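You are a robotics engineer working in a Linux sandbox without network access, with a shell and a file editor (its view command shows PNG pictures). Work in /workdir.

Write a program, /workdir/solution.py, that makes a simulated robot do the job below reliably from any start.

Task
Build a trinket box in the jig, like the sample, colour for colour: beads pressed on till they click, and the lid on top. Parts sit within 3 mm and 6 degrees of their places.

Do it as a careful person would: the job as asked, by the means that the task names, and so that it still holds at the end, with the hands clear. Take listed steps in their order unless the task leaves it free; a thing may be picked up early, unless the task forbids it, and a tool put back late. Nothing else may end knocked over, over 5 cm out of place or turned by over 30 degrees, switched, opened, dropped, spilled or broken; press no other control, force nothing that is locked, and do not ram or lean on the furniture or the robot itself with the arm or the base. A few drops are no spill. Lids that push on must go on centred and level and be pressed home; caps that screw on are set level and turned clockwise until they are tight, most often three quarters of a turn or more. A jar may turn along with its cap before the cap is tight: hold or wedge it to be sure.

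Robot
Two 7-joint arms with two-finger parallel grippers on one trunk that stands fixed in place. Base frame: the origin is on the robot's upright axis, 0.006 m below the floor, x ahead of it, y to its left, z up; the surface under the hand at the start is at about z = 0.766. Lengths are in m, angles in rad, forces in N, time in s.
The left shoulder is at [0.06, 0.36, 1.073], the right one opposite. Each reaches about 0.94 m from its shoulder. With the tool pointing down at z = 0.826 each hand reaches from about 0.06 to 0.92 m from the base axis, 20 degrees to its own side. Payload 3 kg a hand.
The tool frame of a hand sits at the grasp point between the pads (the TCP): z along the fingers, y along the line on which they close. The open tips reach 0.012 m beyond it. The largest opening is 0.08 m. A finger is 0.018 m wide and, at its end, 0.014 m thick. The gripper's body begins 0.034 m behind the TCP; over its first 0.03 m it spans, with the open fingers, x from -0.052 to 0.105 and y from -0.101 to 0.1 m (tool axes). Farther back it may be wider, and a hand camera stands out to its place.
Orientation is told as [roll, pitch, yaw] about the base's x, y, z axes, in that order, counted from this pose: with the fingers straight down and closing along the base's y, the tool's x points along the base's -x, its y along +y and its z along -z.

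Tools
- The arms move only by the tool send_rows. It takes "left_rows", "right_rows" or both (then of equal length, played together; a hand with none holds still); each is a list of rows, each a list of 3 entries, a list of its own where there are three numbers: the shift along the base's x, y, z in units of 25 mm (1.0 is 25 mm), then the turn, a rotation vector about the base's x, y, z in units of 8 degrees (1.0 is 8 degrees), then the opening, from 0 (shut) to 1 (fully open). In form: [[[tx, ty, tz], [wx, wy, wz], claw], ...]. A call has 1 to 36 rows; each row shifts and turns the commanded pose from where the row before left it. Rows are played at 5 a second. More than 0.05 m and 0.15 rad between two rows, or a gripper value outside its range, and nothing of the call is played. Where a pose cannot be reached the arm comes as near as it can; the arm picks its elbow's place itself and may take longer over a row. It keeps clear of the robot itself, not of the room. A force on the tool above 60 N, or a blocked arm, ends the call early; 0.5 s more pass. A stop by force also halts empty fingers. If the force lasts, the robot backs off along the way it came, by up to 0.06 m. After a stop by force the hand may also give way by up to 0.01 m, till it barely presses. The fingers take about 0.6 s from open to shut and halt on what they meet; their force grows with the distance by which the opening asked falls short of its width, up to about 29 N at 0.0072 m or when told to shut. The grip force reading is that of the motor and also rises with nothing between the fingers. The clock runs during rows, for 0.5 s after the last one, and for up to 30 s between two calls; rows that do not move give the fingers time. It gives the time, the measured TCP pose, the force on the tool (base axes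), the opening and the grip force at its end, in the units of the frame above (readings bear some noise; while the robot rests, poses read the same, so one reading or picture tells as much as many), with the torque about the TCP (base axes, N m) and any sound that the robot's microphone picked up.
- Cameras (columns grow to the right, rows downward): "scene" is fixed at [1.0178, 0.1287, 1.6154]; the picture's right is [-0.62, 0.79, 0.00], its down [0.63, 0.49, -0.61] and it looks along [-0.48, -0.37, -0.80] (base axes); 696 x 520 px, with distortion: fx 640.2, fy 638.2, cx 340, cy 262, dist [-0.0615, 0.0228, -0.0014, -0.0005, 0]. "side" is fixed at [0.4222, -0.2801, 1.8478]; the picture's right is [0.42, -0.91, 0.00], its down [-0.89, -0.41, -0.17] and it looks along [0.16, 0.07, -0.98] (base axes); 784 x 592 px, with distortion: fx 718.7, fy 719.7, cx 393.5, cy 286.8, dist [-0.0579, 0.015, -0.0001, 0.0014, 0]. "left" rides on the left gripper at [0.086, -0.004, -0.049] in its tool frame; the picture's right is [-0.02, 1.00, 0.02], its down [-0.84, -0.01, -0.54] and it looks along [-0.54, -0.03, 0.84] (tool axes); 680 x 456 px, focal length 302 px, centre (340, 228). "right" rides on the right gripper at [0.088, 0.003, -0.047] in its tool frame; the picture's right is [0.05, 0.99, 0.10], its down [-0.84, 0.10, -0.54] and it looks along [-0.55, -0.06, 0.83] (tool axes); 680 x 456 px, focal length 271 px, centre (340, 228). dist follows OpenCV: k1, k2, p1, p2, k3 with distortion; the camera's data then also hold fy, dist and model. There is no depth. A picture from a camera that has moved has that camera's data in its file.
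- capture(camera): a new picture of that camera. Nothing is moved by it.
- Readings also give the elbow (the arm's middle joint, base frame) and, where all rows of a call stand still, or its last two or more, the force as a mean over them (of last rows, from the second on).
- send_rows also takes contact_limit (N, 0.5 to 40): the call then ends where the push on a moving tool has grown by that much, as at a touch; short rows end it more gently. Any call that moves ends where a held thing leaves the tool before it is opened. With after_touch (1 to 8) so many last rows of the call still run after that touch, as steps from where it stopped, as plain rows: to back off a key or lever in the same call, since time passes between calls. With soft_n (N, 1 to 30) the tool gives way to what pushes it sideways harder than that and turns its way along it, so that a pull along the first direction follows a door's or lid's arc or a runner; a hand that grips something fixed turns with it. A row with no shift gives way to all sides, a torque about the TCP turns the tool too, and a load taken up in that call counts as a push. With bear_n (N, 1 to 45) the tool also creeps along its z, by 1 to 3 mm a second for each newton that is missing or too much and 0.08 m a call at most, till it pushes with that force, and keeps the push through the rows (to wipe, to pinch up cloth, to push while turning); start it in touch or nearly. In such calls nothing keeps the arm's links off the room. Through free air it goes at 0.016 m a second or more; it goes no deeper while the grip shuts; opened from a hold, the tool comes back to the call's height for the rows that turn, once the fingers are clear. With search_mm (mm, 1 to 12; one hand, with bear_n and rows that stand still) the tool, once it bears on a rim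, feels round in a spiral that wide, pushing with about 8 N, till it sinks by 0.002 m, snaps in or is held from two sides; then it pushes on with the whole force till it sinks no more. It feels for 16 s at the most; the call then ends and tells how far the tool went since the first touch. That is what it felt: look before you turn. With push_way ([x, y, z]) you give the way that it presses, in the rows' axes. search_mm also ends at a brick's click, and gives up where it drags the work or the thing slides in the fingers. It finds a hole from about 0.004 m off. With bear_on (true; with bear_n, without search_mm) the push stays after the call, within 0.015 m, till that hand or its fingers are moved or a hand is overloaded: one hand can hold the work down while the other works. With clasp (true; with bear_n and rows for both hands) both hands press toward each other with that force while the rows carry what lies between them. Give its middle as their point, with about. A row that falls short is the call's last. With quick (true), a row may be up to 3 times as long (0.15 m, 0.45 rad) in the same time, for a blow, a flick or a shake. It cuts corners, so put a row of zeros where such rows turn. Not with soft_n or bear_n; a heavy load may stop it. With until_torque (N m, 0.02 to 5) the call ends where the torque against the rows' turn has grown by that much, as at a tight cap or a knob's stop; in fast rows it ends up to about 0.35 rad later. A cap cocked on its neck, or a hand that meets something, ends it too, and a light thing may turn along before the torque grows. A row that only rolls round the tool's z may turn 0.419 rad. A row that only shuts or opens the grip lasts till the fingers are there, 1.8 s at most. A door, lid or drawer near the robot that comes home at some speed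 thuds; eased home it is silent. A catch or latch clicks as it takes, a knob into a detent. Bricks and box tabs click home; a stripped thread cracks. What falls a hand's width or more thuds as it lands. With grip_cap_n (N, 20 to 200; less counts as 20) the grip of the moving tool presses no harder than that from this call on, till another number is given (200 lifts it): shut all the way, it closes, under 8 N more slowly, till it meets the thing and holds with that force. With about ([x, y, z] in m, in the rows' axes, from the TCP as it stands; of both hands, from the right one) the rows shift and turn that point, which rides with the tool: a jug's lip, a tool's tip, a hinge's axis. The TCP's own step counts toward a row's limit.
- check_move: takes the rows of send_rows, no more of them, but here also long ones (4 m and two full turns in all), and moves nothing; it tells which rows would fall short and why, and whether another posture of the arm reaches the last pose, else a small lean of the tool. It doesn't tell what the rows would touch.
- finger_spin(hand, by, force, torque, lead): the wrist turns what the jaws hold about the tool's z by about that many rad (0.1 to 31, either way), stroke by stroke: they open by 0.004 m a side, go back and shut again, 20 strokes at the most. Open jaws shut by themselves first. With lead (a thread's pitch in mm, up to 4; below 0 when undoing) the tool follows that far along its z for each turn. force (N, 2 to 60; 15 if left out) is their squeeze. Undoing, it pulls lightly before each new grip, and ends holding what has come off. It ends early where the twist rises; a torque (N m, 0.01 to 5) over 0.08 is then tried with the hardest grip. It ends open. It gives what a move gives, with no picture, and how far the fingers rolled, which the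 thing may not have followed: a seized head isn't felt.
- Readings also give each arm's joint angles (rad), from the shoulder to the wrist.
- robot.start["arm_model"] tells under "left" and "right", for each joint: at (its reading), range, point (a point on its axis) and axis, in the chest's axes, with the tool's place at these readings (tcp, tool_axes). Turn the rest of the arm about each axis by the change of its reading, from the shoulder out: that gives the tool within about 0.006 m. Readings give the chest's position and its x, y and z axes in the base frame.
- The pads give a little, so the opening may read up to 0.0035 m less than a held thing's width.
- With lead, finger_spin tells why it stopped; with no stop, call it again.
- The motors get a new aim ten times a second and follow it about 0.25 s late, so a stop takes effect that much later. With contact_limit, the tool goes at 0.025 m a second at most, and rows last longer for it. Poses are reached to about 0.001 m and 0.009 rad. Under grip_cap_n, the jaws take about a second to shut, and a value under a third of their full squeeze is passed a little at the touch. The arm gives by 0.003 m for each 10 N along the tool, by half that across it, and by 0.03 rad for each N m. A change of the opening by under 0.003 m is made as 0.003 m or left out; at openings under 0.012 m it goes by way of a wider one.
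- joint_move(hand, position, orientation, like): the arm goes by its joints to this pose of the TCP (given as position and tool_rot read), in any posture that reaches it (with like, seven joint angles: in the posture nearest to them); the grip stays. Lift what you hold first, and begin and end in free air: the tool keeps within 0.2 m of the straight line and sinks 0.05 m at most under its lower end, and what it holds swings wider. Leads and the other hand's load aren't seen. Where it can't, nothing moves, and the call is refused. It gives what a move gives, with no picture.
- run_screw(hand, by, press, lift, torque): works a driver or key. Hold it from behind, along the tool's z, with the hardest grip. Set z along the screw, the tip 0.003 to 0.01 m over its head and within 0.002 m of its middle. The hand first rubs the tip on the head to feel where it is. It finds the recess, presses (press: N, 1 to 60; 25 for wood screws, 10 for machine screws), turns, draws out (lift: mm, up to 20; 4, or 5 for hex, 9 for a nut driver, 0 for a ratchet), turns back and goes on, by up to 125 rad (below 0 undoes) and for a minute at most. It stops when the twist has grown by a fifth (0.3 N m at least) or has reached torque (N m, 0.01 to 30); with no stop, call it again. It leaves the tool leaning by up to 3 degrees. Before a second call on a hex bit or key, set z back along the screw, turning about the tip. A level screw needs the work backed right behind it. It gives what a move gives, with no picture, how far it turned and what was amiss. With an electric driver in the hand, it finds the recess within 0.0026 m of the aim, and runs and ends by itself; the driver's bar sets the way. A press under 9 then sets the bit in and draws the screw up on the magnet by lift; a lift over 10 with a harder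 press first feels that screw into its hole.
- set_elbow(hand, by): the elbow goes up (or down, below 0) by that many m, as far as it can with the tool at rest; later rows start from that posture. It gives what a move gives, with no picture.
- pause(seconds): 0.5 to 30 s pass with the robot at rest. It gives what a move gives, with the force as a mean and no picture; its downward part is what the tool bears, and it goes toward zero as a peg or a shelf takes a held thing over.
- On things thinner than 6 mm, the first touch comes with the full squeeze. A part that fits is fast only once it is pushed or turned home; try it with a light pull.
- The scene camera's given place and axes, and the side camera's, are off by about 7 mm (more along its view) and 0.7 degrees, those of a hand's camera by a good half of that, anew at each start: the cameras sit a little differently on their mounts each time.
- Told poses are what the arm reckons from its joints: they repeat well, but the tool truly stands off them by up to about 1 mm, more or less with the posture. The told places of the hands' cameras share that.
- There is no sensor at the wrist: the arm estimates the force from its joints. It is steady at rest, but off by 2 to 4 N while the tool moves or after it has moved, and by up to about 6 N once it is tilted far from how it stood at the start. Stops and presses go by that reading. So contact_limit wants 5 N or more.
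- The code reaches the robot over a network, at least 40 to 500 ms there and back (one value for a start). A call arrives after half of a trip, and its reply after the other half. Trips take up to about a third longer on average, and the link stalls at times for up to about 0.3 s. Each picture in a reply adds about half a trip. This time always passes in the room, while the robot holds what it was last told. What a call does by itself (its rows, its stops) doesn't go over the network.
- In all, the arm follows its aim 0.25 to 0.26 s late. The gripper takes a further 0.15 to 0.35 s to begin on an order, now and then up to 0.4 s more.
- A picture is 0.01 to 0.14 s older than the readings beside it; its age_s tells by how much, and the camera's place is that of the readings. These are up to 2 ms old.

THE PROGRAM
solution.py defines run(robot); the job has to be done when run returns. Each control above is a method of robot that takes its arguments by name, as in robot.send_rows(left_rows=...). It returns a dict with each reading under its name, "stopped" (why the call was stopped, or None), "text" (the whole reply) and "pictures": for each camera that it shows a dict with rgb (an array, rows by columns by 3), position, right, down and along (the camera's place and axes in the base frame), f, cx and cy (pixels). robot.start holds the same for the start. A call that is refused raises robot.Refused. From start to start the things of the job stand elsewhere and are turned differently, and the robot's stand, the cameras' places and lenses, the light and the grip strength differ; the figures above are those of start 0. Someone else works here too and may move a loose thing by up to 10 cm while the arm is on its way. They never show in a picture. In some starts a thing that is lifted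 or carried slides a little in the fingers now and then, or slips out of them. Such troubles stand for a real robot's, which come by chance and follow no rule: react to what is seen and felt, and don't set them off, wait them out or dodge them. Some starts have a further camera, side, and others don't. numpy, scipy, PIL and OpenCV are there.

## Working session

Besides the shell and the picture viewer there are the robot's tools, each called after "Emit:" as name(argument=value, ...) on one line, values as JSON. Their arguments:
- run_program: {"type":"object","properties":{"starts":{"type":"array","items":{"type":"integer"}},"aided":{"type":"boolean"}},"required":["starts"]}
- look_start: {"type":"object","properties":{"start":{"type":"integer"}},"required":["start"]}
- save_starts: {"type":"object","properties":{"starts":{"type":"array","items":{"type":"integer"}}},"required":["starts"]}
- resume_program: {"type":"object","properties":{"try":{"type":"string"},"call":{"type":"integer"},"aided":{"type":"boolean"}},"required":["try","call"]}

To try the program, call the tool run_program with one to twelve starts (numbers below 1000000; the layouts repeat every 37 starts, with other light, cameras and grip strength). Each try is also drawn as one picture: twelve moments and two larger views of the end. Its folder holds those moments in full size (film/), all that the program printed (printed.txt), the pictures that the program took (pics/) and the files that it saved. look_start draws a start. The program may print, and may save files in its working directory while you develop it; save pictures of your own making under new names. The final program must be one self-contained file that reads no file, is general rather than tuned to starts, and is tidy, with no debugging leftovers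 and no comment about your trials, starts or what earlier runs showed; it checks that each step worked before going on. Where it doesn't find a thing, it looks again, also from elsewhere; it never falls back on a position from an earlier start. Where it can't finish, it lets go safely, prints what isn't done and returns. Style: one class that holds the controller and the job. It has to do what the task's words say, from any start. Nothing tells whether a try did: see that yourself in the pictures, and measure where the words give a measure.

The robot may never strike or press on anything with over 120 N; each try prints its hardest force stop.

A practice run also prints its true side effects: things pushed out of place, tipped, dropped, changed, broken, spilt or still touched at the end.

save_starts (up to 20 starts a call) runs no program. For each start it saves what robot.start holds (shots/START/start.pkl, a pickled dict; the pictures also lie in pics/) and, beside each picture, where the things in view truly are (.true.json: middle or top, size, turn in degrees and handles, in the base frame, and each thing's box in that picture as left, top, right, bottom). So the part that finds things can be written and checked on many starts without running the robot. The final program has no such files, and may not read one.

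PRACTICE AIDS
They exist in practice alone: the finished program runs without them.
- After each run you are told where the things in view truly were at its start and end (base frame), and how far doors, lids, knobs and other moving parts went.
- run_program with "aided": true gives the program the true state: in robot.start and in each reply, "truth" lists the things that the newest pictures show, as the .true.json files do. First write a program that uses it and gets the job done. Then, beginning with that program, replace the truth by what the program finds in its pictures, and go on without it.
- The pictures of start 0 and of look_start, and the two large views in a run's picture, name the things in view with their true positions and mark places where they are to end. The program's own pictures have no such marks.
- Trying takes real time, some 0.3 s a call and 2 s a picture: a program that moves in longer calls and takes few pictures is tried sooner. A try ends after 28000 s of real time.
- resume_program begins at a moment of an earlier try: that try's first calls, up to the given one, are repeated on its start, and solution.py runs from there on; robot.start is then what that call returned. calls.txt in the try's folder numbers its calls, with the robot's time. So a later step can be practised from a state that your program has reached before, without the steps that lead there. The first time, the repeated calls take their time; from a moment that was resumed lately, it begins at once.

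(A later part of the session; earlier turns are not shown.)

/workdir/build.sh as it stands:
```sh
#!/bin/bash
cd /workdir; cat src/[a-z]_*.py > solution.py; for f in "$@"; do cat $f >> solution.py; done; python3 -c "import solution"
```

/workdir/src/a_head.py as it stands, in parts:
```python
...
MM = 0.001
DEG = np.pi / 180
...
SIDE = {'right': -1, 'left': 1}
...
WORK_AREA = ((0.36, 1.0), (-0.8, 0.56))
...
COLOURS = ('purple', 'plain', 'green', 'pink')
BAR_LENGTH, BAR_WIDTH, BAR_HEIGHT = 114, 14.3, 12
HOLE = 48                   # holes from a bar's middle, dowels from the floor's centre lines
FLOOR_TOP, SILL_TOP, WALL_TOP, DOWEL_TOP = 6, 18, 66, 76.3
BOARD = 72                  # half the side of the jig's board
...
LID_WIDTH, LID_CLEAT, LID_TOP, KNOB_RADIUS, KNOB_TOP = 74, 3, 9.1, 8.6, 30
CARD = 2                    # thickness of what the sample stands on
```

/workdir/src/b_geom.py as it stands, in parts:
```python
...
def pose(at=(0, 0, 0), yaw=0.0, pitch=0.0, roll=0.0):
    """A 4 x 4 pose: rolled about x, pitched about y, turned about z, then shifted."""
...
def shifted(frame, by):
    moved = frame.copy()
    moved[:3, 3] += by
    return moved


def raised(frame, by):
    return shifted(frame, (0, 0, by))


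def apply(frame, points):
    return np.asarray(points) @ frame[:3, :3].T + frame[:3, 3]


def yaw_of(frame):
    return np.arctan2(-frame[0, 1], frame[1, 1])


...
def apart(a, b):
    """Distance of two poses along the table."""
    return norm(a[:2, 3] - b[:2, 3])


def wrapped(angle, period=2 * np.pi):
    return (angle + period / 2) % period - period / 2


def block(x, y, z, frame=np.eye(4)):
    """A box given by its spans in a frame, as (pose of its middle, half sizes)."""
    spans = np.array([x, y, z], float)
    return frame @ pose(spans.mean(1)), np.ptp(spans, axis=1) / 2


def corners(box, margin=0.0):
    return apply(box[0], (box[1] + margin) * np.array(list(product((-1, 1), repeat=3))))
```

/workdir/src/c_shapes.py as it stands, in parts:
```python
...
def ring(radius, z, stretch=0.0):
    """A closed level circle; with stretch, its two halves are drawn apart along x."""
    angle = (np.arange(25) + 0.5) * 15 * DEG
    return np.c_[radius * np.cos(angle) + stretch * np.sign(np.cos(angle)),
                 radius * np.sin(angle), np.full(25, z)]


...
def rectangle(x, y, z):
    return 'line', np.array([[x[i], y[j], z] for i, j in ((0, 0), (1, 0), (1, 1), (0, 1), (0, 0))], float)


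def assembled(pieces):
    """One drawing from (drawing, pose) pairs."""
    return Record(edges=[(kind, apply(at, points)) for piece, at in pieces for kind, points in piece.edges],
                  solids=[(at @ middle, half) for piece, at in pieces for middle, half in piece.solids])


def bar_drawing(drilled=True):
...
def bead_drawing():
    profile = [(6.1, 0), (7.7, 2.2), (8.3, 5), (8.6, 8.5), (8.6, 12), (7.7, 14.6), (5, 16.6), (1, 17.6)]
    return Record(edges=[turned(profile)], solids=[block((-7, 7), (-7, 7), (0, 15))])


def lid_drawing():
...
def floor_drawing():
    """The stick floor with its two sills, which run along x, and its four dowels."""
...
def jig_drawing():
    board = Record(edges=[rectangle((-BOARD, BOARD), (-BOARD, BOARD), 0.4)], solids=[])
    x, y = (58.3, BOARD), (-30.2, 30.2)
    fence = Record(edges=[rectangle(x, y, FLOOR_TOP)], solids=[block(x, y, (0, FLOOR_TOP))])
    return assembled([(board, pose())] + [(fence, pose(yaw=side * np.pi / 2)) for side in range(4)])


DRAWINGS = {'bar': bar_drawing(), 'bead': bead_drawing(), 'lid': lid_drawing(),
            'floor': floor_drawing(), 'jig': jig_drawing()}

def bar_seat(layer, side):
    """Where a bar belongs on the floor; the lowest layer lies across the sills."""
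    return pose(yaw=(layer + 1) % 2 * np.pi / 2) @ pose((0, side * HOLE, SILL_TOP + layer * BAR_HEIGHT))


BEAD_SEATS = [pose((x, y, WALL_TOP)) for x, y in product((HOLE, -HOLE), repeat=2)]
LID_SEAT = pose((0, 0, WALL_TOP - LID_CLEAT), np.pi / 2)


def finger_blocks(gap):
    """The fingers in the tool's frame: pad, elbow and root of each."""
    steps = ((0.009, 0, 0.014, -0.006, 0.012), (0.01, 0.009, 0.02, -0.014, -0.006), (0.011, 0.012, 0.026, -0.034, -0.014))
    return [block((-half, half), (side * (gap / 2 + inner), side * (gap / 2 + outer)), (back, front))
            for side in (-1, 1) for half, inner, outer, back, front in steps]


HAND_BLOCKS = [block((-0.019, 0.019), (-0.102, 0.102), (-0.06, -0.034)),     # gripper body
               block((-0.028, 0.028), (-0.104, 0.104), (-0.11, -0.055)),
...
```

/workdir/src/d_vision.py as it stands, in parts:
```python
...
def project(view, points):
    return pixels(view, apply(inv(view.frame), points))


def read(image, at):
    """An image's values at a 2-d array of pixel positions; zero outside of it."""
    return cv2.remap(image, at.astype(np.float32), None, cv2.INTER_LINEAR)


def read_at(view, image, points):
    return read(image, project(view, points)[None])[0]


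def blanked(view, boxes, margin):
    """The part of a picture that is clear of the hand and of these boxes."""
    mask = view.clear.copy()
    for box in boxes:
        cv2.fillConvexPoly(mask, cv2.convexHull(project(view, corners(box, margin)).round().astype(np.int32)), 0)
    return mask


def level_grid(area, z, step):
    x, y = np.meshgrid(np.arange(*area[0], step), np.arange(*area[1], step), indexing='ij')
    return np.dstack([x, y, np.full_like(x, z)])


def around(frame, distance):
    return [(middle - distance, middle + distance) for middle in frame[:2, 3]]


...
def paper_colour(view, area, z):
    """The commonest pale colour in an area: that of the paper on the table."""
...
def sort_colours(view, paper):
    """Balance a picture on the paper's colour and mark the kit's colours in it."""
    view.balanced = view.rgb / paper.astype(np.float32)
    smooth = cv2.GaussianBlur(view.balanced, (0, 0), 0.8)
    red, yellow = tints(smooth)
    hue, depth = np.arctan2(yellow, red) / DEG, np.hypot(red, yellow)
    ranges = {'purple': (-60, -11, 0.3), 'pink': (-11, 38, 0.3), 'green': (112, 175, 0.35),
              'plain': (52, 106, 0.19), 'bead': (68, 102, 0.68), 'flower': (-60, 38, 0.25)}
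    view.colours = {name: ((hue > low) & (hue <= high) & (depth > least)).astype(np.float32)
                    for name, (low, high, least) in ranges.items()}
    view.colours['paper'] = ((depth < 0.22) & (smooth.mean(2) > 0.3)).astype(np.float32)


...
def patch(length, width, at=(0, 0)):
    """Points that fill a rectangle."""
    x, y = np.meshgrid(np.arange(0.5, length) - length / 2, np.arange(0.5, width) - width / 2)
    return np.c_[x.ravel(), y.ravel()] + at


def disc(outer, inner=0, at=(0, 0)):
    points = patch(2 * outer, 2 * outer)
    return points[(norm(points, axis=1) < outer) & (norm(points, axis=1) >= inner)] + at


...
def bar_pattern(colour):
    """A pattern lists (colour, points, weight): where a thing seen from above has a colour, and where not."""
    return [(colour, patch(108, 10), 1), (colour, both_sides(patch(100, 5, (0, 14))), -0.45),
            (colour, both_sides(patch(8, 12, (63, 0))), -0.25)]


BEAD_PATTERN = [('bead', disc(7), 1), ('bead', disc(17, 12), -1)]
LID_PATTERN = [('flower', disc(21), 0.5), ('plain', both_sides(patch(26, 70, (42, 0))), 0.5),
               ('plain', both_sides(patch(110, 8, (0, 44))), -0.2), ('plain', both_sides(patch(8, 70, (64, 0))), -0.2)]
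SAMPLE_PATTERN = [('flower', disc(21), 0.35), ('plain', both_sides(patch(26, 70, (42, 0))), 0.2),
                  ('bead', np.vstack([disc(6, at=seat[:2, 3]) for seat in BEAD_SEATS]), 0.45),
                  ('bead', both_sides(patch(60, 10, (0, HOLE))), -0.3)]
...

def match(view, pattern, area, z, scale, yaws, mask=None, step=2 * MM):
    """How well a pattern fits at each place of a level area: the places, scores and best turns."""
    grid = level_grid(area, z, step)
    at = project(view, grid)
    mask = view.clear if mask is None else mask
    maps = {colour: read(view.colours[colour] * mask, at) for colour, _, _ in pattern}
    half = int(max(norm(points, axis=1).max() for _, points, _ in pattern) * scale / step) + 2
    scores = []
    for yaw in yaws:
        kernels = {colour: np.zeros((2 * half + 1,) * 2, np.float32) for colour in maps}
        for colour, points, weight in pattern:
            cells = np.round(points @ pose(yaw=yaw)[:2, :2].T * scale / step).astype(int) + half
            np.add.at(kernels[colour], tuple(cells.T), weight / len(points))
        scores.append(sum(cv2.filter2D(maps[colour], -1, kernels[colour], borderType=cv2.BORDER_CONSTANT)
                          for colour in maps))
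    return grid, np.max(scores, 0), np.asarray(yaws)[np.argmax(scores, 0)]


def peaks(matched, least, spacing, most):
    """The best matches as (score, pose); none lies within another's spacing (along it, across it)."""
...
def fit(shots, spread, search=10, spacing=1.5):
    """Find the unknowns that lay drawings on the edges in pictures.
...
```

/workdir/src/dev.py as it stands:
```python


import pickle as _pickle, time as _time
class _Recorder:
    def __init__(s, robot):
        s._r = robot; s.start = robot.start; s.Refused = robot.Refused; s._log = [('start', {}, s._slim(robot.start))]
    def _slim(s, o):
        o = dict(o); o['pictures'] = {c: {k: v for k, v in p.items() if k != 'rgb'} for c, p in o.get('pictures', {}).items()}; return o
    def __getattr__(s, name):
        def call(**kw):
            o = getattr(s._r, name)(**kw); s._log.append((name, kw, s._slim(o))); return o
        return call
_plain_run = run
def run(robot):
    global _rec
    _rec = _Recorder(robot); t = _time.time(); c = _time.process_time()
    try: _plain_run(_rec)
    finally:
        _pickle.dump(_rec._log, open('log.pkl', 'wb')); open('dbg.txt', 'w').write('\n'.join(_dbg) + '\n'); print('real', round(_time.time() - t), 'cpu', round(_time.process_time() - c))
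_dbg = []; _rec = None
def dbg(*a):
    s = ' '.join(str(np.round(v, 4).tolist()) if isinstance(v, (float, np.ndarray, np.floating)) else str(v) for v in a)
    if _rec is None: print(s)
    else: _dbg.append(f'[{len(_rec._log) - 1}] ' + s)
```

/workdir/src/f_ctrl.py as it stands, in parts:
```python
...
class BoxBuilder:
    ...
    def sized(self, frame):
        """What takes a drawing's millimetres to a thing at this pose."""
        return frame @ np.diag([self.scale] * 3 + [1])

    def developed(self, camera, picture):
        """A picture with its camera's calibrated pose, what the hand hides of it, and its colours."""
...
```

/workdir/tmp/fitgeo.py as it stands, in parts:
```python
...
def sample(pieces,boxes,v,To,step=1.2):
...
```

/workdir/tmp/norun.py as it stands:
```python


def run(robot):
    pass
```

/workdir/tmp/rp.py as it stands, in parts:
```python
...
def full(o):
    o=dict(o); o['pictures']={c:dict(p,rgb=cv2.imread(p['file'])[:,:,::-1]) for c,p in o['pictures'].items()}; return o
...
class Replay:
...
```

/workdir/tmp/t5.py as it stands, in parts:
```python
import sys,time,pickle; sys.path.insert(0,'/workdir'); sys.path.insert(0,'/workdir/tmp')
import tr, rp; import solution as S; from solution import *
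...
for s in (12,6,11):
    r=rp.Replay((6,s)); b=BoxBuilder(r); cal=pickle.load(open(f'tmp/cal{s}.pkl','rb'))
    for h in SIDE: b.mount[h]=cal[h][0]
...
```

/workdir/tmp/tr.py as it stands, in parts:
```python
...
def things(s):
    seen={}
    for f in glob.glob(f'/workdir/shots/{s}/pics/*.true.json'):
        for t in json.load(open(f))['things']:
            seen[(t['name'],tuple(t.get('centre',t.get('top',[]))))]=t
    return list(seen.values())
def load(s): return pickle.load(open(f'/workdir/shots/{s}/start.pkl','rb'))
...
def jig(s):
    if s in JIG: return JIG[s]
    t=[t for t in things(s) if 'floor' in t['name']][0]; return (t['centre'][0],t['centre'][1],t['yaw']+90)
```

```bash
cd /workdir && python3 - <<'EOF'
import re
p='src/d_vision.py'; s=open(p).read()
old=s[s.index("    ranges = {'purple'"):s.index("    view.colours = {name")]
new="""    ranges = {'red': (-62, 38, 0.17), 'green': (112, 175, 0.3), 'plain': (52, 108, 0.17), 'bead': (68, 104, 0.62)}
"""
s=s.replace(old,new)
s=s.replace("""    view.colours['paper'] = ((depth < 0.22) & (smooth.mean(2) > 0.3)).astype(np.float32)
""","""    view.colours['paper'] = ((depth < 0.14) & (smooth.mean(2) > 0.45)).astype(np.float32)
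    view.colours['dark'] = ((smooth.mean(2) < 0.4) & (red < 0.05)).astype(np.float32)


def pinkness(balanced):
    \"\"\"Above zero for pink and below it for purple, also where a picture is too bright.\"\"\"
    red, green, blue = np.moveaxis(np.log(balanced + 0.06), -1, 0)
    return green - blue + 1.5 * (red - blue) + 0.36
""")
s=s.replace("'flower'","'red'")
s=s.replace("BEAD_PATTERN = [('bead', disc(7), 1), ('bead', disc(17, 12), -1)]","BEAD_PATTERN = [('bead', disc(7), 0.6), ('bead', disc(17, 12), -0.6), ('plain', disc(7), 0.4), ('plain', disc(17, 12), -0.4)]")
open(p,'w').write(s)
EOF
cat > src/h_find.py <<'EOF'

    # ------------------------------------------------------------ the loose parts and the sample

    def solids(self, kind, frame):
        return [(frame @ shifted(middle, middle[:3, 3] * (self.scale - 1)), half * self.scale)
                for middle, half in DRAWINGS[kind].solids]

    def on_floor(self, seat):
        return self.floor @ shifted(seat, seat[:3, 3] * (self.scale - 1))

    def standing(self):
        """The solids of the jig, of what is built in it, and of the sample."""
        boxes = self.solids('jig', self.jig) + self.solids('floor', self.floor)
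        boxes += [box for step in self.built for box in self.solids(step.kind, self.on_floor(step.seat))]
        return boxes + ([] if self.sample is None else self.solids('sample', self.sample))

    def measure(self, view, kind, guess, search=8):
        """A thing's pose on the table by its edges, and the share of them that was found."""
        def at(x):
            return guess @ pose(x[:3], x[3])
        x, share = fit([(view, DRAWINGS[kind], lambda x: inv(view.frame) @ self.sized(at(x)))],
                       [2.5 * MM, 2.5 * MM, 0.3 * MM, 3 * DEG], search, spacing=1 if kind == 'bead' else 2)
        return at(x), share

    def shows_holes(self, view, bar):
        """Whether a bar has a dark spot on top at one end at least."""
        def light(radius, x):
            return read_at(view, view.rgb, apply(self.sized(bar), ring(radius, BAR_HEIGHT) + (x, 0, 0))).sum(1)
        return any(light(1, x).mean() < 0.75 * np.percentile(light(4.8, x), 25) for x in (-HOLE, HOLE))

    def parts_in(self, view):
        """The loose parts that a picture shows well."""
        eye, found = view.frame[:3, 3], []
        reach = 1.35 * (eye[2] - self.table)
        for kind, colour, pattern, height, turn_step, spacing, most in SOUGHT:
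            boxes = self.standing() + [box for part in found for box in self.solids(part.kind, part.pose)]
            matched = match(view, pattern, around(view.frame, reach + 0.07), self.table + height * self.scale,
                            self.scale, np.arange(0, 180, turn_step) * DEG, blanked(view, boxes, MM))
            for score, guess in peaks(matched, 0.45, np.multiply(spacing, MM), most + 3):
                guess = raised(guess, -height * self.scale)
                if apart(guess, view.frame) > reach or not self.on_paper(guess[:3, 3]):
                    continue
                at, share = self.measure(view, kind, guess)
                part = Record(kind=kind, colour=colour, pose=at, upright=True, quality=score * share, score=score, share=share,
                              distance=norm(at[:3, 3] - eye))
                if kind == 'bar':
                    part.upright = self.shows_holes(view, at)
                if colour == 'red':
                    top = apply(self.sized(at), np.c_[patch(70, 1), np.full(70, BAR_HEIGHT)])
                    red = read_at(view, view.colours['red'], top) + 1e-6
                    part.pinkness = np.average(pinkness(read_at(view, view.balanced, top)), weights=red)
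                    part.colour = 'pink' if part.pinkness > 0 else 'purple'
                if share > 0.4:
                    found.append(part)
        return found

    def on_paper(self, points):
        x, y, _ = np.moveaxis(apply(inv(self.jig), points), -1, 0)
        return (x > -0.23) & (x < 0.2) & (abs(y) < 0.52)
EOF
python3 - <<'EOF'
p='/workdir/src/d_vision.py'; s=open(p).read()
s=s.replace("""

def match(view""","""
# Kind, colour, pattern, its height, step of its turns, room that one takes, and how many there are.
SOUGHT = [('lid', None, LID_PATTERN, LID_TOP, 6, (70, 50), 1),
          ('bar', 'red', bar_pattern('red'), 7, 4, (80, 11), 4),
          ('bar', 'green', bar_pattern('green'), 7, 4, (80, 11), 2),
          ('bar', 'plain', bar_pattern('plain'), 7, 4, (80, 11), 2),
          ('bead', None, BEAD_PATTERN, 9, 180, (13, 13), 4)]


def match(view""")
open(p,'w').write(s)
p='/workdir/src/c_shapes.py'; s=open(p).read()
old=s[s.index("DRAWINGS = {"):s.index("def bar_seat")]
s=s.replace(old,"")
s=s.replace("LID_SEAT = pose((0, 0, WALL_TOP - LID_CLEAT), np.pi / 2)\n","""LID_SEAT = pose((0, 0, WALL_TOP - LID_CLEAT), np.pi / 2)


def sample_drawing():
    walls = Record(edges=[], solids=[block((-56, 56), (-56, 56), (0, WALL_TOP - 1))])
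    return assembled([(walls, pose()), (lid_drawing(), LID_SEAT)] + [(bead_drawing(), seat) for seat in BEAD_SEATS])


DRAWINGS = {'bar': bar_drawing(), 'bead': bead_drawing(), 'lid': lid_drawing(),
            'floor': floor_drawing(), 'jig': jig_drawing(), 'sample': sample_drawing()}
""")
s=s.replace("""    board = Record(edges=[rectangle((-BOARD, BOARD), (-BOARD, BOARD), 0.4)], solids=[])
""","""    span = (-BOARD, BOARD)
    board = Record(edges=[rectangle(span, span, 0.4)], solids=[block(span, span, (0, 0.3))])
""")
open(p,'w').write(s)
EOF
./build.sh tmp/norun.py src/dev.py
cat > tmp/t6.py <<'EOF'
import sys,time,pickle; sys.path.insert(0,'/workdir'); sys.path.insert(0,'/workdir/tmp')
import tr, rp; import solution as S; from solution import *
cv2.setNumThreads(1)
np.set_printoptions(precision=3,suppress=True,linewidth=200)
R=[]
for s in map(int,sys.argv[2:]):
    r=rp.Replay((6,s)); b=BoxBuilder(r); cal=pickle.load(open(f'tmp/cal{s}.pkl','rb'))
    for h in SIDE: b.mount[h]=cal[h][0]
    _,b.jig,b.scale=cal['right']; b.floor=b.jig; b.table=b.jig[2,3]
    caps=[(k['camera'],rp.full(o)['pictures'][k['camera']]) for n,k,o in r.L if n=='capture']
    V=[b.developed(c,p) for c,p in caps]
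    for v in V: sort_colours(v,paper_colour(v,[(b.jig[0,3]-0.2,b.jig[0,3]+0.08),(b.jig[1,3]-0.4,b.jig[1,3]+0.28)],b.table))
    v=V[12]; sc,g=peaks(match(v,SAMPLE_PATTERN,WORK_AREA,b.table+76*b.scale,b.scale,np.arange(0,180,5)*DEG,step=3*MM),0.1,(.1,.1),1)[0]
    b.sample,sh=b.measure(v,'sample',raised(g,-74*b.scale),12)
    print(s,'sample',round(sc,2),round(sh,2),b.sample[:3,3]-(0,0,b.table),round(yaw_of(b.sample)/DEG),[(t['centre'],t['yaw']) for t in tr.things(s) if 'sample' in t['name']])
    T=[t for t in tr.things(s) if any(w in t['name'] for w in('drilled','bead','knobbed'))]
    for i,v in enumerate(V):
        t0=time.time(); P=b.parts_in(v)
        for p in P:
            t=min(T,key=lambda t:norm(t['centre'][:2]-p.pose[:2,3])); d=norm(t['centre'][:2]-p.pose[:2,3])
            R.append(dict(vars(p),s=s,i=i,file=caps[i][1]['file'],name=t['name'],id=T.index(t),nT=len(T),d=d,dy=wrapped(yaw_of(p.pose)/DEG-t['yaw'],180),px=project(v,p.pose[:3,3]),rel=apply(inv(b.jig),p.pose[:3,3]),t=time.time()-t0))
pickle.dump(R,open(sys.argv[1],'wb'))
EOF
cat > tmp/t6b.py <<'EOF'
import pickle,numpy as np
np.set_printoptions(precision=2,suppress=True,linewidth=200)
R=pickle.load(open('tmp/r1.pkl','rb'))+pickle.load(open('tmp/r2.pkl','rb'))
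ok=lambda r:r['d']<0.008 and r['kind'] in r['name']
print(len(R),np.mean([r['t'] for r in R]))
for k in('bar','bead','lid'):
    G=[r for r in R if r['kind']==k and ok(r)]; P=(0,2,10,50,90,98,100)
    print(k,len(G),'d',np.percentile([r['d']*1000 for r in G],P),'yaw',np.percentile([abs(r['dy']) for r in G],P),'\n  score',np.percentile([r['score'] for r in G],P),'share',np.percentile([r['share'] for r in G],P),'notup',sum(not r['upright'] for r in G))
for c in('purple','pink'): print(c,np.percentile([r['pinkness'] for r in R if ok(r) and c in r['name'] and 'pinkness' in r],P))
B=[r for r in R if not ok(r) or (r['colour'] and r['colour'] not in r['name'])]
print(len(B))
for r in sorted(B,key=lambda r:-r['quality'])[:40]: print(r['s'],r['i'],r['kind'],r['colour'],r['upright'],round(r['score'],2),round(r['share'],2),r['name'][:10],round(r['d']*1000),r['px'].round(),r['rel'][:2])
for s in sorted({r['s'] for r in R}): print(s,len({r['id'] for r in R if r['s']==s and ok(r) and r['i'] in(5,6,12)}),[r['nT'] for r in R if r['s']==s][0],end='; ')
EOF
(python3 tmp/t6.py tmp/r1.pkl 0 1 3 4 6 8 > tmp/o1.txt 2>&1 &  python3 tmp/t6.py tmp/r2.pkl 10 11 12 13 17 19 > tmp/o2.txt 2>&1; wait); cat tmp/o1.txt tmp/o2.txt; python3 tmp/t6b.py
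```

```text
0 sample 0.89 0.79 [0.657 0.111 0.002] 1 [([0.637, 0.111, 0.814], -89.0)]
1 sample 0.58 0.38 [0.726 0.146 0.002] 82 [([0.707, 0.149, 0.795], -99.0)]
3 sample 0.87 0.47 [0.816 0.146 0.002] 49 [([0.801, 0.158, 0.802], -132.0)]
4 sample 0.93 0.35 [0.769 0.244 0.002] 97 [([0.751, 0.242, 0.803], -83.0)]
6 sample 0.96 0.37 [0.738 0.249 0.002] 99 [([0.718, 0.248, 0.809], -81.0)]
8 sample 0.96 0.5 [0.652 0.297 0.002] 6 [([0.631, 0.293, 0.801], -85.0)]
10 sample 0.96 0.37 [0.626 0.197 0.002] 86 [([0.606, 0.196, 0.801], -93.0)]
11 sample 0.79 0.86 [0.823 0.233 0.002] 34 [([0.807, 0.223, 0.804], -56.0)]
12 sample 0.83 0.62 [0.768 0.025 0.002] 170 [([0.75, 0.029, 0.813], -99.0)]
13 sample 0.94 0.82 [0.827 0.189 0.002] 9 []
17 sample 0.93 0.79 [0.777 0.34  0.002] 17 [([0.758, 0.334, 0.807], -73.0)]
19 sample 0.93 0.37 [0.801 0.134 0.002] 90 []
1389 2.3564947132072147
bar 722 d [0.05 0.15 0.32 0.91 2.42 6.12 7.89] yaw [ 0.    0.01  0.06  0.29  0.58  0.85 10.91] 
  score [0.45 0.67 0.77 0.94 0.99 1.   1.  ] share [0.43 0.73 0.81 0.95 0.97 0.98 0.99] notup 31
bead 436 d [0.07 0.13 0.29 0.83 1.63 2.61 3.87] yaw [ 0.72  0.96  9.05 51.96 84.91 88.94 89.13] 
  score [0.47 0.65 0.81 0.94 0.98 1.   1.  ] share [0.42 0.55 0.7  0.94 0.98 0.99 0.99] notup 0
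lid 62 d [0.19 0.22 0.43 1.16 3.2  5.95 6.11] yaw [0.   0.01 0.03 0.24 0.55 0.78 1.14] 
  score [0.45 0.55 0.72 0.96 0.99 0.99 0.99] share [0.65 0.74 0.84 0.91 0.95 0.96 0.97] notup 0
purple [-0.68 -0.65 -0.49 -0.37 -0.23 -0.04 -0.01]
pink [0.09 0.19 0.43 0.73 0.96 1.12 1.26]
169
10 1 bar purple False 0.92 0.8 purple dri 10 [628. 200.] [-0.04  0.19]
1 2 bar purple False 0.94 0.77 purple dri 9 [ 41. 143.] [ 0.06 -0.3 ]
19 7 bar pink False 0.91 0.76 pink drill 9 [372. 408.] [-0.01  0.24]
12 5 bead None True 0.86 0.75 corner bea 13 [660. 125.] [-0.17  0.05]
11 0 bar plain False 0.86 0.72 plain dril 9 [257. 371.] [ 0.02 -0.23]
19 5 bar plain False 0.87 0.7 knobbed st 87 [340.  13.] [-0.2  -0.27]
11 7 bar pink False 0.82 0.74 pink drill 10 [198.  70.] [-0.11 -0.04]
17 13 bar purple False 0.84 0.73 purple dri 11 [316.  84.] [-0.12  0.22]
17 11 bar pink False 0.88 0.68 pink drill 9 [393. 328.] [-0.14  0.01]
8 0 bar pink False 0.79 0.74 pink drill 10 [225.  36.] [-0.16 -0.  ]
1 5 bar green False 0.81 0.72 green dril 17 [633.  84.] [-0.13 -0.01]
10 4 bar green False 0.83 0.69 green dril 12 [223. 281.] [-0.09  0.09]
12 13 bar plain False 0.87 0.65 plain dril 9 [224. 235.] [-0.02  0.25]
12 9 bar plain False 0.88 0.63 plain dril 9 [511. 151.] [-0.02  0.25]
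8 11 bar green False 0.81 0.68 green dril 13 [449.  60.] [ 0.05 -0.11]
6 0 bar pink False 0.81 0.68 pink drill 19 [203.  89.] [-0.11 -0.  ]
8 11 bar pink False 0.81 0.67 pink drill 11 [384. 375.] [-0.16  0.02]
12 12 bar plain False 0.85 0.64 plain dril 9 [377. 235.] [-0.02  0.25]
17 8 bar green False 0.76 0.71 green dril 11 [610.  95.] [-0.    0.19]
19 2 bar plain False 0.9 0.6 knobbed st 30 [174.  20.] [-0.12 -0.19]
17 8 bar plain False 0.85 0.63 pink drill 104 [30. 75.] [-0.2  -0.08]
6 3 bar pink False 0.87 0.61 pink drill 11 [484. 207.] [-0.14  0.02]
3 7 bar plain False 0.81 0.64 plain dril 11 [102.  90.] [-0.12 -0.09]
10 1 bar green False 0.75 0.69 green dril 17 [537.  80.] [-0.09  0.09]
10 2 bar pink False 0.8 0.64 pink drill 19 [321.  32.] [-0.13 -0.05]
6 11 bar plain False 0.7 0.72 plain dril 8 [580.  52.] [ 0.   -0.26]
12 4 bar plain False 0.72 0.7 plain dril 12 [ 13. 180.] [-0.03  0.27]
10 0 bar plain True 0.7 0.72 plain dril 12 [251.  38.] [-0.12  0.05]
11 11 bar pink False 0.68 0.73 pink drill 8 [424. 295.] [-0.11 -0.04]
11 11 bar plain False 0.77 0.64 plain dril 19 [615.  74.] [-0.   -0.22]
6 7 bar green False 0.74 0.67 green dril 19 [515. 275.] [-0.1   0.26]
10 11 bar pink False 0.73 0.68 pink drill 11 [556.  37.] [-0.   -0.22]
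17 2 bar plain False 0.8 0.61 knobbed st 28 [151.  17.] [-0.13 -0.21]
12 8 bar plain False 0.8 0.62 plain dril 9 [610. 196.] [-0.02  0.25]
6 3 bar purple False 0.77 0.64 purple dri 18 [592.   6.] [-0.1  -0.11]
4 4 bar plain False 0.87 0.56 knobbed st 32 [508. 278.] [-0.08 -0.16]
10 9 bar purple True 0.63 0.77 purple dri 10 [464.  12.] [-0.04  0.19]
6 0 bar plain False 0.75 0.63 green dril 206 [575. 222.] [0.19 0.07]
12 11 bar plain False 0.64 0.75 plain dril 8 [ 43. 330.] [-0.02  0.25]
17 1 bar plain False 0.68 0.7 plain dril 11 [ 61. 250.] [ 0.05 -0.2 ]
0 13 13; 1 13 13; 3 13 13; 4 13 13; 6 13 13; 8 13 13; 10 13 13; 11 13 13; 12 13 13; 13 13 13; 17 13 13; 19 13 13; 
```

```bash
cd /workdir && python3 - <<'EOF'
p='/workdir/src/h_find.py'; s=open(p).read()
old=s[s.index("    def shows_holes"):s.index("    def parts_in")]
new='''    def by_holes(self, view, bar, along=25, across=7):
        """A bar's pose, slid to where its holes show best, and how much darker than their rims they are."""
        grid = level_grid([(-HOLE - along - 5, HOLE + along + 6), (-across - 5, across + 6)], BAR_HEIGHT, 1.0)
        light = np.log(read(view.rgb, project(view, apply(self.sized(bar), grid))).sum(2) + 30)
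        rim = (abs(np.hypot(*np.mgrid[-5:6, -5:6]) - 4.6) < 0.5).astype(np.uint8)
        spot = np.maximum(cv2.erode(light, rim) - cv2.blur(light, (3, 3)), 0)[5:-5, 5:-5]
        both = (spot[:-2 * HOLE] + spot[2 * HOLE:]) / 2
        i, j = np.unravel_index(both.argmax(), both.shape)
        return bar @ pose(np.array([i - along, j - across, 0]) * self.scale), both.max()

    def in_sight(self, view, kind, frame):
        """Whether a picture would show a thing at this pose whole and from well above."""
        points = np.vstack([corners(box) for box in self.solids(kind, frame)])
        return (apart(frame, view.frame) < 1.35 * (view.frame[2, 3] - self.table)
                and read_at(view, view.clear, points).min() > 0.5)

'''
s=s.replace(old,new)
old=s[s.index("                if apart(guess, view.frame) > reach"):s.index("                if colour == 'red':")]
new='''                if not self.on_paper(guess[:3, 3]) or not self.in_sight(view, kind, guess):
                    continue
                at, share = self.measure(view, kind, guess)
                upright = True
                depth = 0
                if kind == 'bar':
                    slid, depth = self.by_holes(view, at)
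                    upright = depth > 0.12
                    if upright:
                        at, share = self.measure(view, kind, slid, search=0)
                if not self.in_sight(view, kind, at):
                    continue
                part = Record(kind=kind, colour=colour, pose=at, upright=upright, quality=score * share, score=score, share=share, depth=depth,
                              distance=norm(at[:3, 3] - eye))
'''
s=s.replace(old,new)
open(p,'w').write(s)
p='/workdir/tmp/t6.py'; s=open(p).read()
s=s.replace("b.sample,sh=b.measure(v,'sample',raised(g,-74*b.scale),12)","Z=[b.measure(v,'sample',raised(g,-74*b.scale)@pose(yaw=a),12) for a in(0,np.pi/2)]; b.sample,sh=max(Z,key=lambda z:z[1]); print([round(z[1],2) for z in Z],end=' ')")
open(p,'w').write(s)
p='/workdir/tmp/t6b.py'; s=open(p).read()
s=s.replace("for c in('purple'","print('depth',np.percentile([r['depth'] for r in R if ok(r) and r['kind']=='bar'],P))\nfor c in('purple'").replace("[:40]","[:25]").replace("r['upright'],round","round(r['depth'],2),round")
open(p,'w').write(s)
EOF
./build.sh tmp/norun.py src/dev.py
(python3 tmp/t6.py tmp/r1.pkl 0 1 3 4 6 8 > tmp/o1.txt 2>&1 &  python3 tmp/t6.py tmp/r2.pkl 10 11 12 13 17 19 > tmp/o2.txt 2>&1; wait); cat tmp/o1.txt tmp/o2.txt; python3 tmp/t6b.py
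```

```text
[0.79, 0.36] 0 sample 0.89 0.79 [0.657 0.111 0.002] 1 [([0.637, 0.111, 0.814], -89.0)]
[0.38, 0.78] 1 sample 0.58 0.78 [0.725 0.146 0.002] 171 [([0.707, 0.149, 0.795], -99.0)]
[0.47, 0.83] 3 sample 0.87 0.83 [0.816 0.146 0.002] 138 [([0.801, 0.158, 0.802], -132.0)]
[0.35, 0.81] 4 sample 0.93 0.81 [0.769 0.244 0.002] -173 [([0.751, 0.242, 0.803], -83.0)]
[0.37, 0.79] 6 sample 0.96 0.79 [0.738 0.249 0.002] -171 [([0.718, 0.248, 0.809], -81.0)]
[0.5, 0.35] 8 sample 0.96 0.5 [0.652 0.297 0.002] 6 [([0.631, 0.293, 0.801], -85.0)]
[0.37, 0.74] 10 sample 0.96 0.74 [0.626 0.196 0.002] 177 [([0.606, 0.196, 0.801], -93.0)]
[0.86, 0.54] 11 sample 0.79 0.86 [0.823 0.233 0.002] 34 [([0.807, 0.223, 0.804], -56.0)]
[0.62, 0.39] 12 sample 0.83 0.62 [0.768 0.025 0.002] 170 [([0.75, 0.029, 0.813], -99.0)]
[0.82, 0.45] 13 sample 0.94 0.82 [0.827 0.189 0.002] 9 []
[0.79, 0.38] 17 sample 0.93 0.79 [0.777 0.34  0.002] 17 [([0.758, 0.334, 0.807], -73.0)]
[0.37, 0.75] 19 sample 0.93 0.75 [0.801 0.134 0.002] 179 []
1119 2.380665110519041
bar 600 d [0.03 0.15 0.29 0.87 1.88 2.93 4.26] yaw [0.   0.02 0.06 0.28 0.57 0.8  1.08] 
  score [0.51 0.71 0.77 0.94 0.99 1.   1.  ] share [0.66 0.79 0.85 0.95 0.97 0.98 0.99] notup 0
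bead 397 d [0.07 0.13 0.29 0.82 1.62 2.67 3.87] yaw [ 0.72  0.97  9.04 50.97 84.86 88.93 89.13] 
  score [0.47 0.73 0.84 0.94 0.99 1.   1.  ] share [0.42 0.54 0.71 0.94 0.98 0.99 0.99] notup 0
lid 38 d [0.19 0.2  0.45 1.07 2.73 3.68 4.19] yaw [0.   0.01 0.03 0.21 0.53 0.71 0.75] 
  score [0.88 0.9  0.93 0.98 0.99 0.99 0.99] share [0.81 0.83 0.86 0.91 0.95 0.96 0.97] notup 0
depth [0.15 0.42 0.66 1.16 1.79 2.   2.23]
purple [-0.68 -0.66 -0.5  -0.37 -0.25 -0.16 -0.02]
pink [0.09 0.17 0.44 0.71 0.93 1.08 1.23]
84
4 0 bar plain 0.06 0.84 0.59 knobbed st 26 [182. 239.] [-0.14 -0.15]
4 4 bar plain 0.09 0.87 0.56 knobbed st 32 [508. 278.] [-0.08 -0.16]
6 0 bar plain 0.07 0.75 0.63 green dril 206 [575. 222.] [0.19 0.07]
4 2 bar plain 0.0 0.84 0.56 knobbed st 27 [216.  73.] [-0.08 -0.16]
19 2 bar plain 0.27 0.78 0.6 green dril 220 [335. 272.] [0.18 0.04]
12 4 bar plain 0.06 0.9 0.52 knobbed st 35 [488. 288.] [-0.09 -0.15]
13 6 bar plain 0.01 0.84 0.53 knobbed st 27 [ 96. 110.] [-0.12 -0.18]
10 11 bar plain 0.08 0.83 0.53 knobbed st 28 [614. 149.] [-0.11 -0.22]
8 7 bar pink 0.01 0.77 0.56 pink drill 12 [596. 311.] [-0.05  0.24]
11 12 bar plain 0.0 0.74 0.58 plain dril 132 [446. 191.] [-0.06  0.32]
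0 4 bar plain 0.07 0.84 0.48 knobbed st 29 [568. 332.] [-0.09 -0.21]
10 4 bar plain 0.12 0.84 0.47 knobbed st 29 [578. 343.] [-0.11 -0.21]
11 13 bar plain 0.0 0.69 0.56 plain dril 131 [341. 247.] [-0.07  0.32]
13 9 bar plain 0.04 0.77 0.5 pink drill 187 [373. 302.] [ 0.15 -0.02]
8 0 bar plain 0.03 0.84 0.45 knobbed st 29 [ 66. 266.] [-0.1  -0.26]
11 9 bar plain 0.04 0.77 0.49 green dril 152 [377. 300.] [ 0.16 -0.02]
12 2 bar plain 0.04 0.84 0.43 knobbed st 30 [222.  60.] [-0.09 -0.15]
17 6 bar plain 0.03 0.77 0.46 purple dri 163 [334. 312.] [0.13 0.01]
3 9 bar plain 0.0 0.75 0.47 purple dri 178 [402. 321.] [0.15 0.01]
3 0 bar plain 0.04 0.82 0.42 knobbed st 28 [ 90. 319.] [-0.12 -0.24]
1 12 bar plain 0.03 0.78 0.44 plain dril 79 [347.  57.] [-0.2   0.18]
19 9 bar plain 0.02 0.77 0.45 green dril 222 [431. 320.] [0.18 0.04]
19 0 bar plain 0.08 0.78 0.44 green dril 217 [510. 254.] [0.19 0.05]
8 6 bar plain 0.02 0.76 0.44 corner bea 141 [309. 317.] [0.15 0.02]
4 2 bar plain 0.03 0.76 0.45 plain dril 213 [330. 269.] [0.17 0.02]
0 13 13; 1 13 13; 3 13 13; 4 13 13; 6 13 13; 8 13 13; 10 13 13; 11 13 13; 12 13 13; 13 13 13; 17 13 13; 19 13 13; 
```

```bash
cd /workdir && python3 - <<'EOF'
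p='/workdir/src/d_vision.py'; s=open(p).read()
s=s.replace("+ 0.36\n","+ 0.33\n")
open(p,'w').write(s)
p='/workdir/src/h_find.py'; s=open(p).read()
s=s.replace("if share > 0.4:","if share > (0.5 if kind == 'bead' else 0.68):")
s+='''
    def sample_in(self, view):
        """The sample's pose by one picture, and the share of its edges that bear it out."""
        matched = match(view, SAMPLE_PATTERN, WORK_AREA, self.table + (CARD + 74) * self.scale, self.scale,
                        np.arange(0, 180, 5) * DEG, step=3 * MM)
        return max([self.measure(view, 'sample', raised(guess, -74 * self.scale) @ pose(yaw=turn), search=12)
                    for _, guess in peaks(matched, 0.45, (0.1, 0.1), 2) for turn in (0, np.pi / 2)],
                   key=lambda result: result[1], default=(None, 0.0))

    def layer_votes(self, view, box):
        """For each layer of a box and each colour: how much of it a picture shows on the box's sides."""
        votes = np.zeros((len(COLOURS), len(COLOURS)))
        for layer, side in product(range(len(COLOURS)), (-1, 1)):
            bar = self.sized(box) @ bar_seat(layer, side)
            face = apply(bar, np.c_[patch(64, 1, (0, side * BAR_WIDTH / 2)), np.full(64, BAR_HEIGHT / 2)])
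            to_eye = view.frame[:3, 3] - face.mean(0)
            facing = side * bar[:3, 1] @ to_eye / norm(to_eye) / self.scale
            if facing > 0.3:
                seen = {name: read_at(view, view.colours[name] * view.clear, face) for name in ('red', 'plain', 'green')}
                pink = pinkness(read_at(view, view.balanced, face)) > 0.15
                seen.update(pink=seen['red'] * pink, purple=seen['red'] * ~pink)
                votes[layer] += [facing * seen[colour].mean() for colour in COLOURS]
                if layer in (0, 3): print('     ', layer, round(facing, 2), np.median(pinkness(read_at(view, view.balanced, face))).round(2), np.median(read_at(view, view.balanced, face), 0))
        return votes
'''
open(p,'w').write(s)
EOF
./build.sh tmp/norun.py src/dev.py
cat > tmp/ds.py <<'EOF'
import sys,time,pickle; sys.path.insert(0,'/workdir'); sys.path.insert(0,'/workdir/tmp')
import tr, rp; import solution as S; from solution import *
cv2.setNumThreads(1)
np.set_printoptions(precision=2,suppress=True,linewidth=200)
ALL=(0,1,3,4,6,8,10,11,12,13,17,19)
def ds(s):
    r=rp.Replay((6,s)); b=BoxBuilder(r); cal=pickle.load(open(f'/workdir/tmp/cal{s}.pkl','rb'))
    for h in SIDE: b.mount[h]=cal[h][0]
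    _,b.jig,b.scale=cal['right']; b.floor=b.jig; b.table=b.jig[2,3]
    caps=[(k['camera'],rp.full(o)['pictures'][k['camera']]) for n,k,o in r.L if n=='capture']
    V=[b.developed(c,p) for c,p in caps]
    for v in V: sort_colours(v,paper_colour(v,[(b.jig[0,3]-0.2,b.jig[0,3]+0.08),(b.jig[1,3]-0.4,b.jig[1,3]+0.28)],b.table))
    return b,V
EOF
cat > tmp/t7.py <<'EOF'
from ds import *
ims=[]
for s in ALL:
    b,V=ds(s)
    b.sample,sh=b.sample_in(V[12]); s2,sh2=b.sample_in(V[13])
    vo=b.layer_votes(V[13],s2 if sh2>0.5 else b.sample)
    print(s,round(sh,2),round(sh2,2),vo.round(1).tolist())
    grid=apply(b.jig,level_grid([(-0.25,0.35),(-0.55,0.55)],0,0.004))
    seen=[];pap=[];dark=[]
    for v in V:
        at=project(v,grid); ok=(read(v.clear,at)>0.99)&(norm(grid[...,:2]-v.frame[:2,3],axis=-1)<2.2*(v.frame[2,3]-b.table))
        seen.append(ok); pap.append(ok&(cv2.erode(read(v.colours['paper'],at),np.ones((3,3)))>0.5)); dark.append(ok&(cv2.blur(read(v.colours['dark'],at),(3,3))>0.5))
    n=np.sum(seen,0); im=np.zeros(grid.shape,np.uint8); im[n>0]=(0,0,255); im[np.sum(dark,0)>0.5*n]=(0,90,0); im[np.any(pap,0)]=255
    ims.append(im[::-1,::-1])
cv2.imwrite('tmp/m.png',cv2.resize(np.vstack([np.hstack(ims[i:i+3]) for i in range(0,12,3)]),None,fx=1.7,fy=1.7,interpolation=0))
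EOF
python3 tmp/t7.py
```

```text
      0 0.51 -0.09 [0.51 0.21 0.44]
0 0.79 0.85 [[0.5, 0.0, 0.0, 0.0], [0.0, 0.0, 0.0, 0.0], [0.0, 0.0, 0.5, 0.0], [0.0, 0.0, 0.0, 0.0]]
      0 0.4 -0.09 [0.48 0.22 0.43]
      3 0.52 1.25 [0.57 0.22 0.26]
1 0.78 0.76 [[0.4, 0.0, 0.0, 0.0], [0.0, 0.5, 0.0, 0.0], [0.0, 0.0, 0.4, 0.0], [0.0, 0.0, 0.0, 0.5]]
      3 0.76 1.04 [0.75 0.29 0.37]
3 0.83 0.82 [[0.0, 0.0, 0.0, 0.0], [0.0, 0.7, 0.0, 0.0], [0.0, 0.0, 0.0, 0.0], [0.0, 0.0, 0.0, 0.8]]
      0 0.4 -0.18 [0.51 0.24 0.49]
      3 0.34 1.0 [0.66 0.28 0.35]
4 0.81 0.81 [[0.4, 0.0, 0.0, 0.0], [0.0, 0.3, 0.0, 0.0], [0.0, 0.0, 0.4, 0.0], [0.0, 0.0, 0.0, 0.3]]
      0 0.38 -0.08 [0.47 0.26 0.45]
      3 0.34 0.89 [0.62 0.3  0.36]
6 0.79 0.85 [[0.4, 0.0, 0.0, 0.0], [0.0, 0.3, 0.0, 0.0], [0.0, 0.0, 0.4, 0.0], [0.0, 0.0, 0.0, 0.3]]
      0 0.47 -0.31 [0.51 0.26 0.52]
      3 0.37 0.72 [0.68 0.28 0.41]
8 0.5 0.4 [[0.5, 0.0, 0.0, 0.0], [0.0, 0.4, 0.0, 0.0], [0.0, 0.0, 0.5, 0.0], [0.0, 0.0, 0.0, 0.4]]
      3 0.58 1.03 [0.57 0.23 0.29]
10 0.74 0.81 [[0.0, 0.0, 0.0, 0.0], [0.0, 0.5, 0.0, 0.0], [0.0, 0.0, 0.0, 0.0], [0.0, 0.0, 0.0, 0.6]]
      0 0.74 -0.32 [0.37 0.16 0.37]
11 0.86 0.78 [[0.7, 0.0, 0.0, 0.0], [0.0, 0.0, 0.0, 0.0], [0.0, 0.0, 0.8, 0.0], [0.0, 0.0, 0.0, 0.0]]
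      0 0.39 -0.11 [0.56 0.32 0.55]
      3 0.47 1.0 [0.65 0.32 0.37]
12 0.62 0.74 [[0.4, 0.0, 0.0, 0.0], [0.0, 0.4, 0.0, 0.0], [0.0, 0.0, 0.4, 0.0], [0.0, 0.0, 0.0, 0.4]]
      0 0.58 -0.22 [0.42 0.19 0.4 ]
13 0.82 0.8 [[0.6, 0.0, 0.0, 0.0], [0.0, 0.0, 0.0, 0.0], [0.0, 0.0, 0.6, 0.0], [0.0, 0.0, 0.0, 0.0]]
      0 0.48 -0.01 [0.49 0.22 0.42]
17 0.79 0.81 [[0.5, 0.0, 0.0, 0.0], [0.0, 0.0, 0.0, 0.0], [0.0, 0.0, 0.5, 0.0], [0.0, 0.0, 0.0, 0.0]]
      0 0.43 -0.17 [0.52 0.23 0.48]
      3 0.38 1.2 [0.67 0.26 0.31]
19 0.75 0.83 [[0.4, 0.0, 0.0, 0.0], [0.0, 0.4, 0.0, 0.0], [0.0, 0.0, 0.5, 0.0], [0.0, 0.0, 0.0, 0.4]]
```

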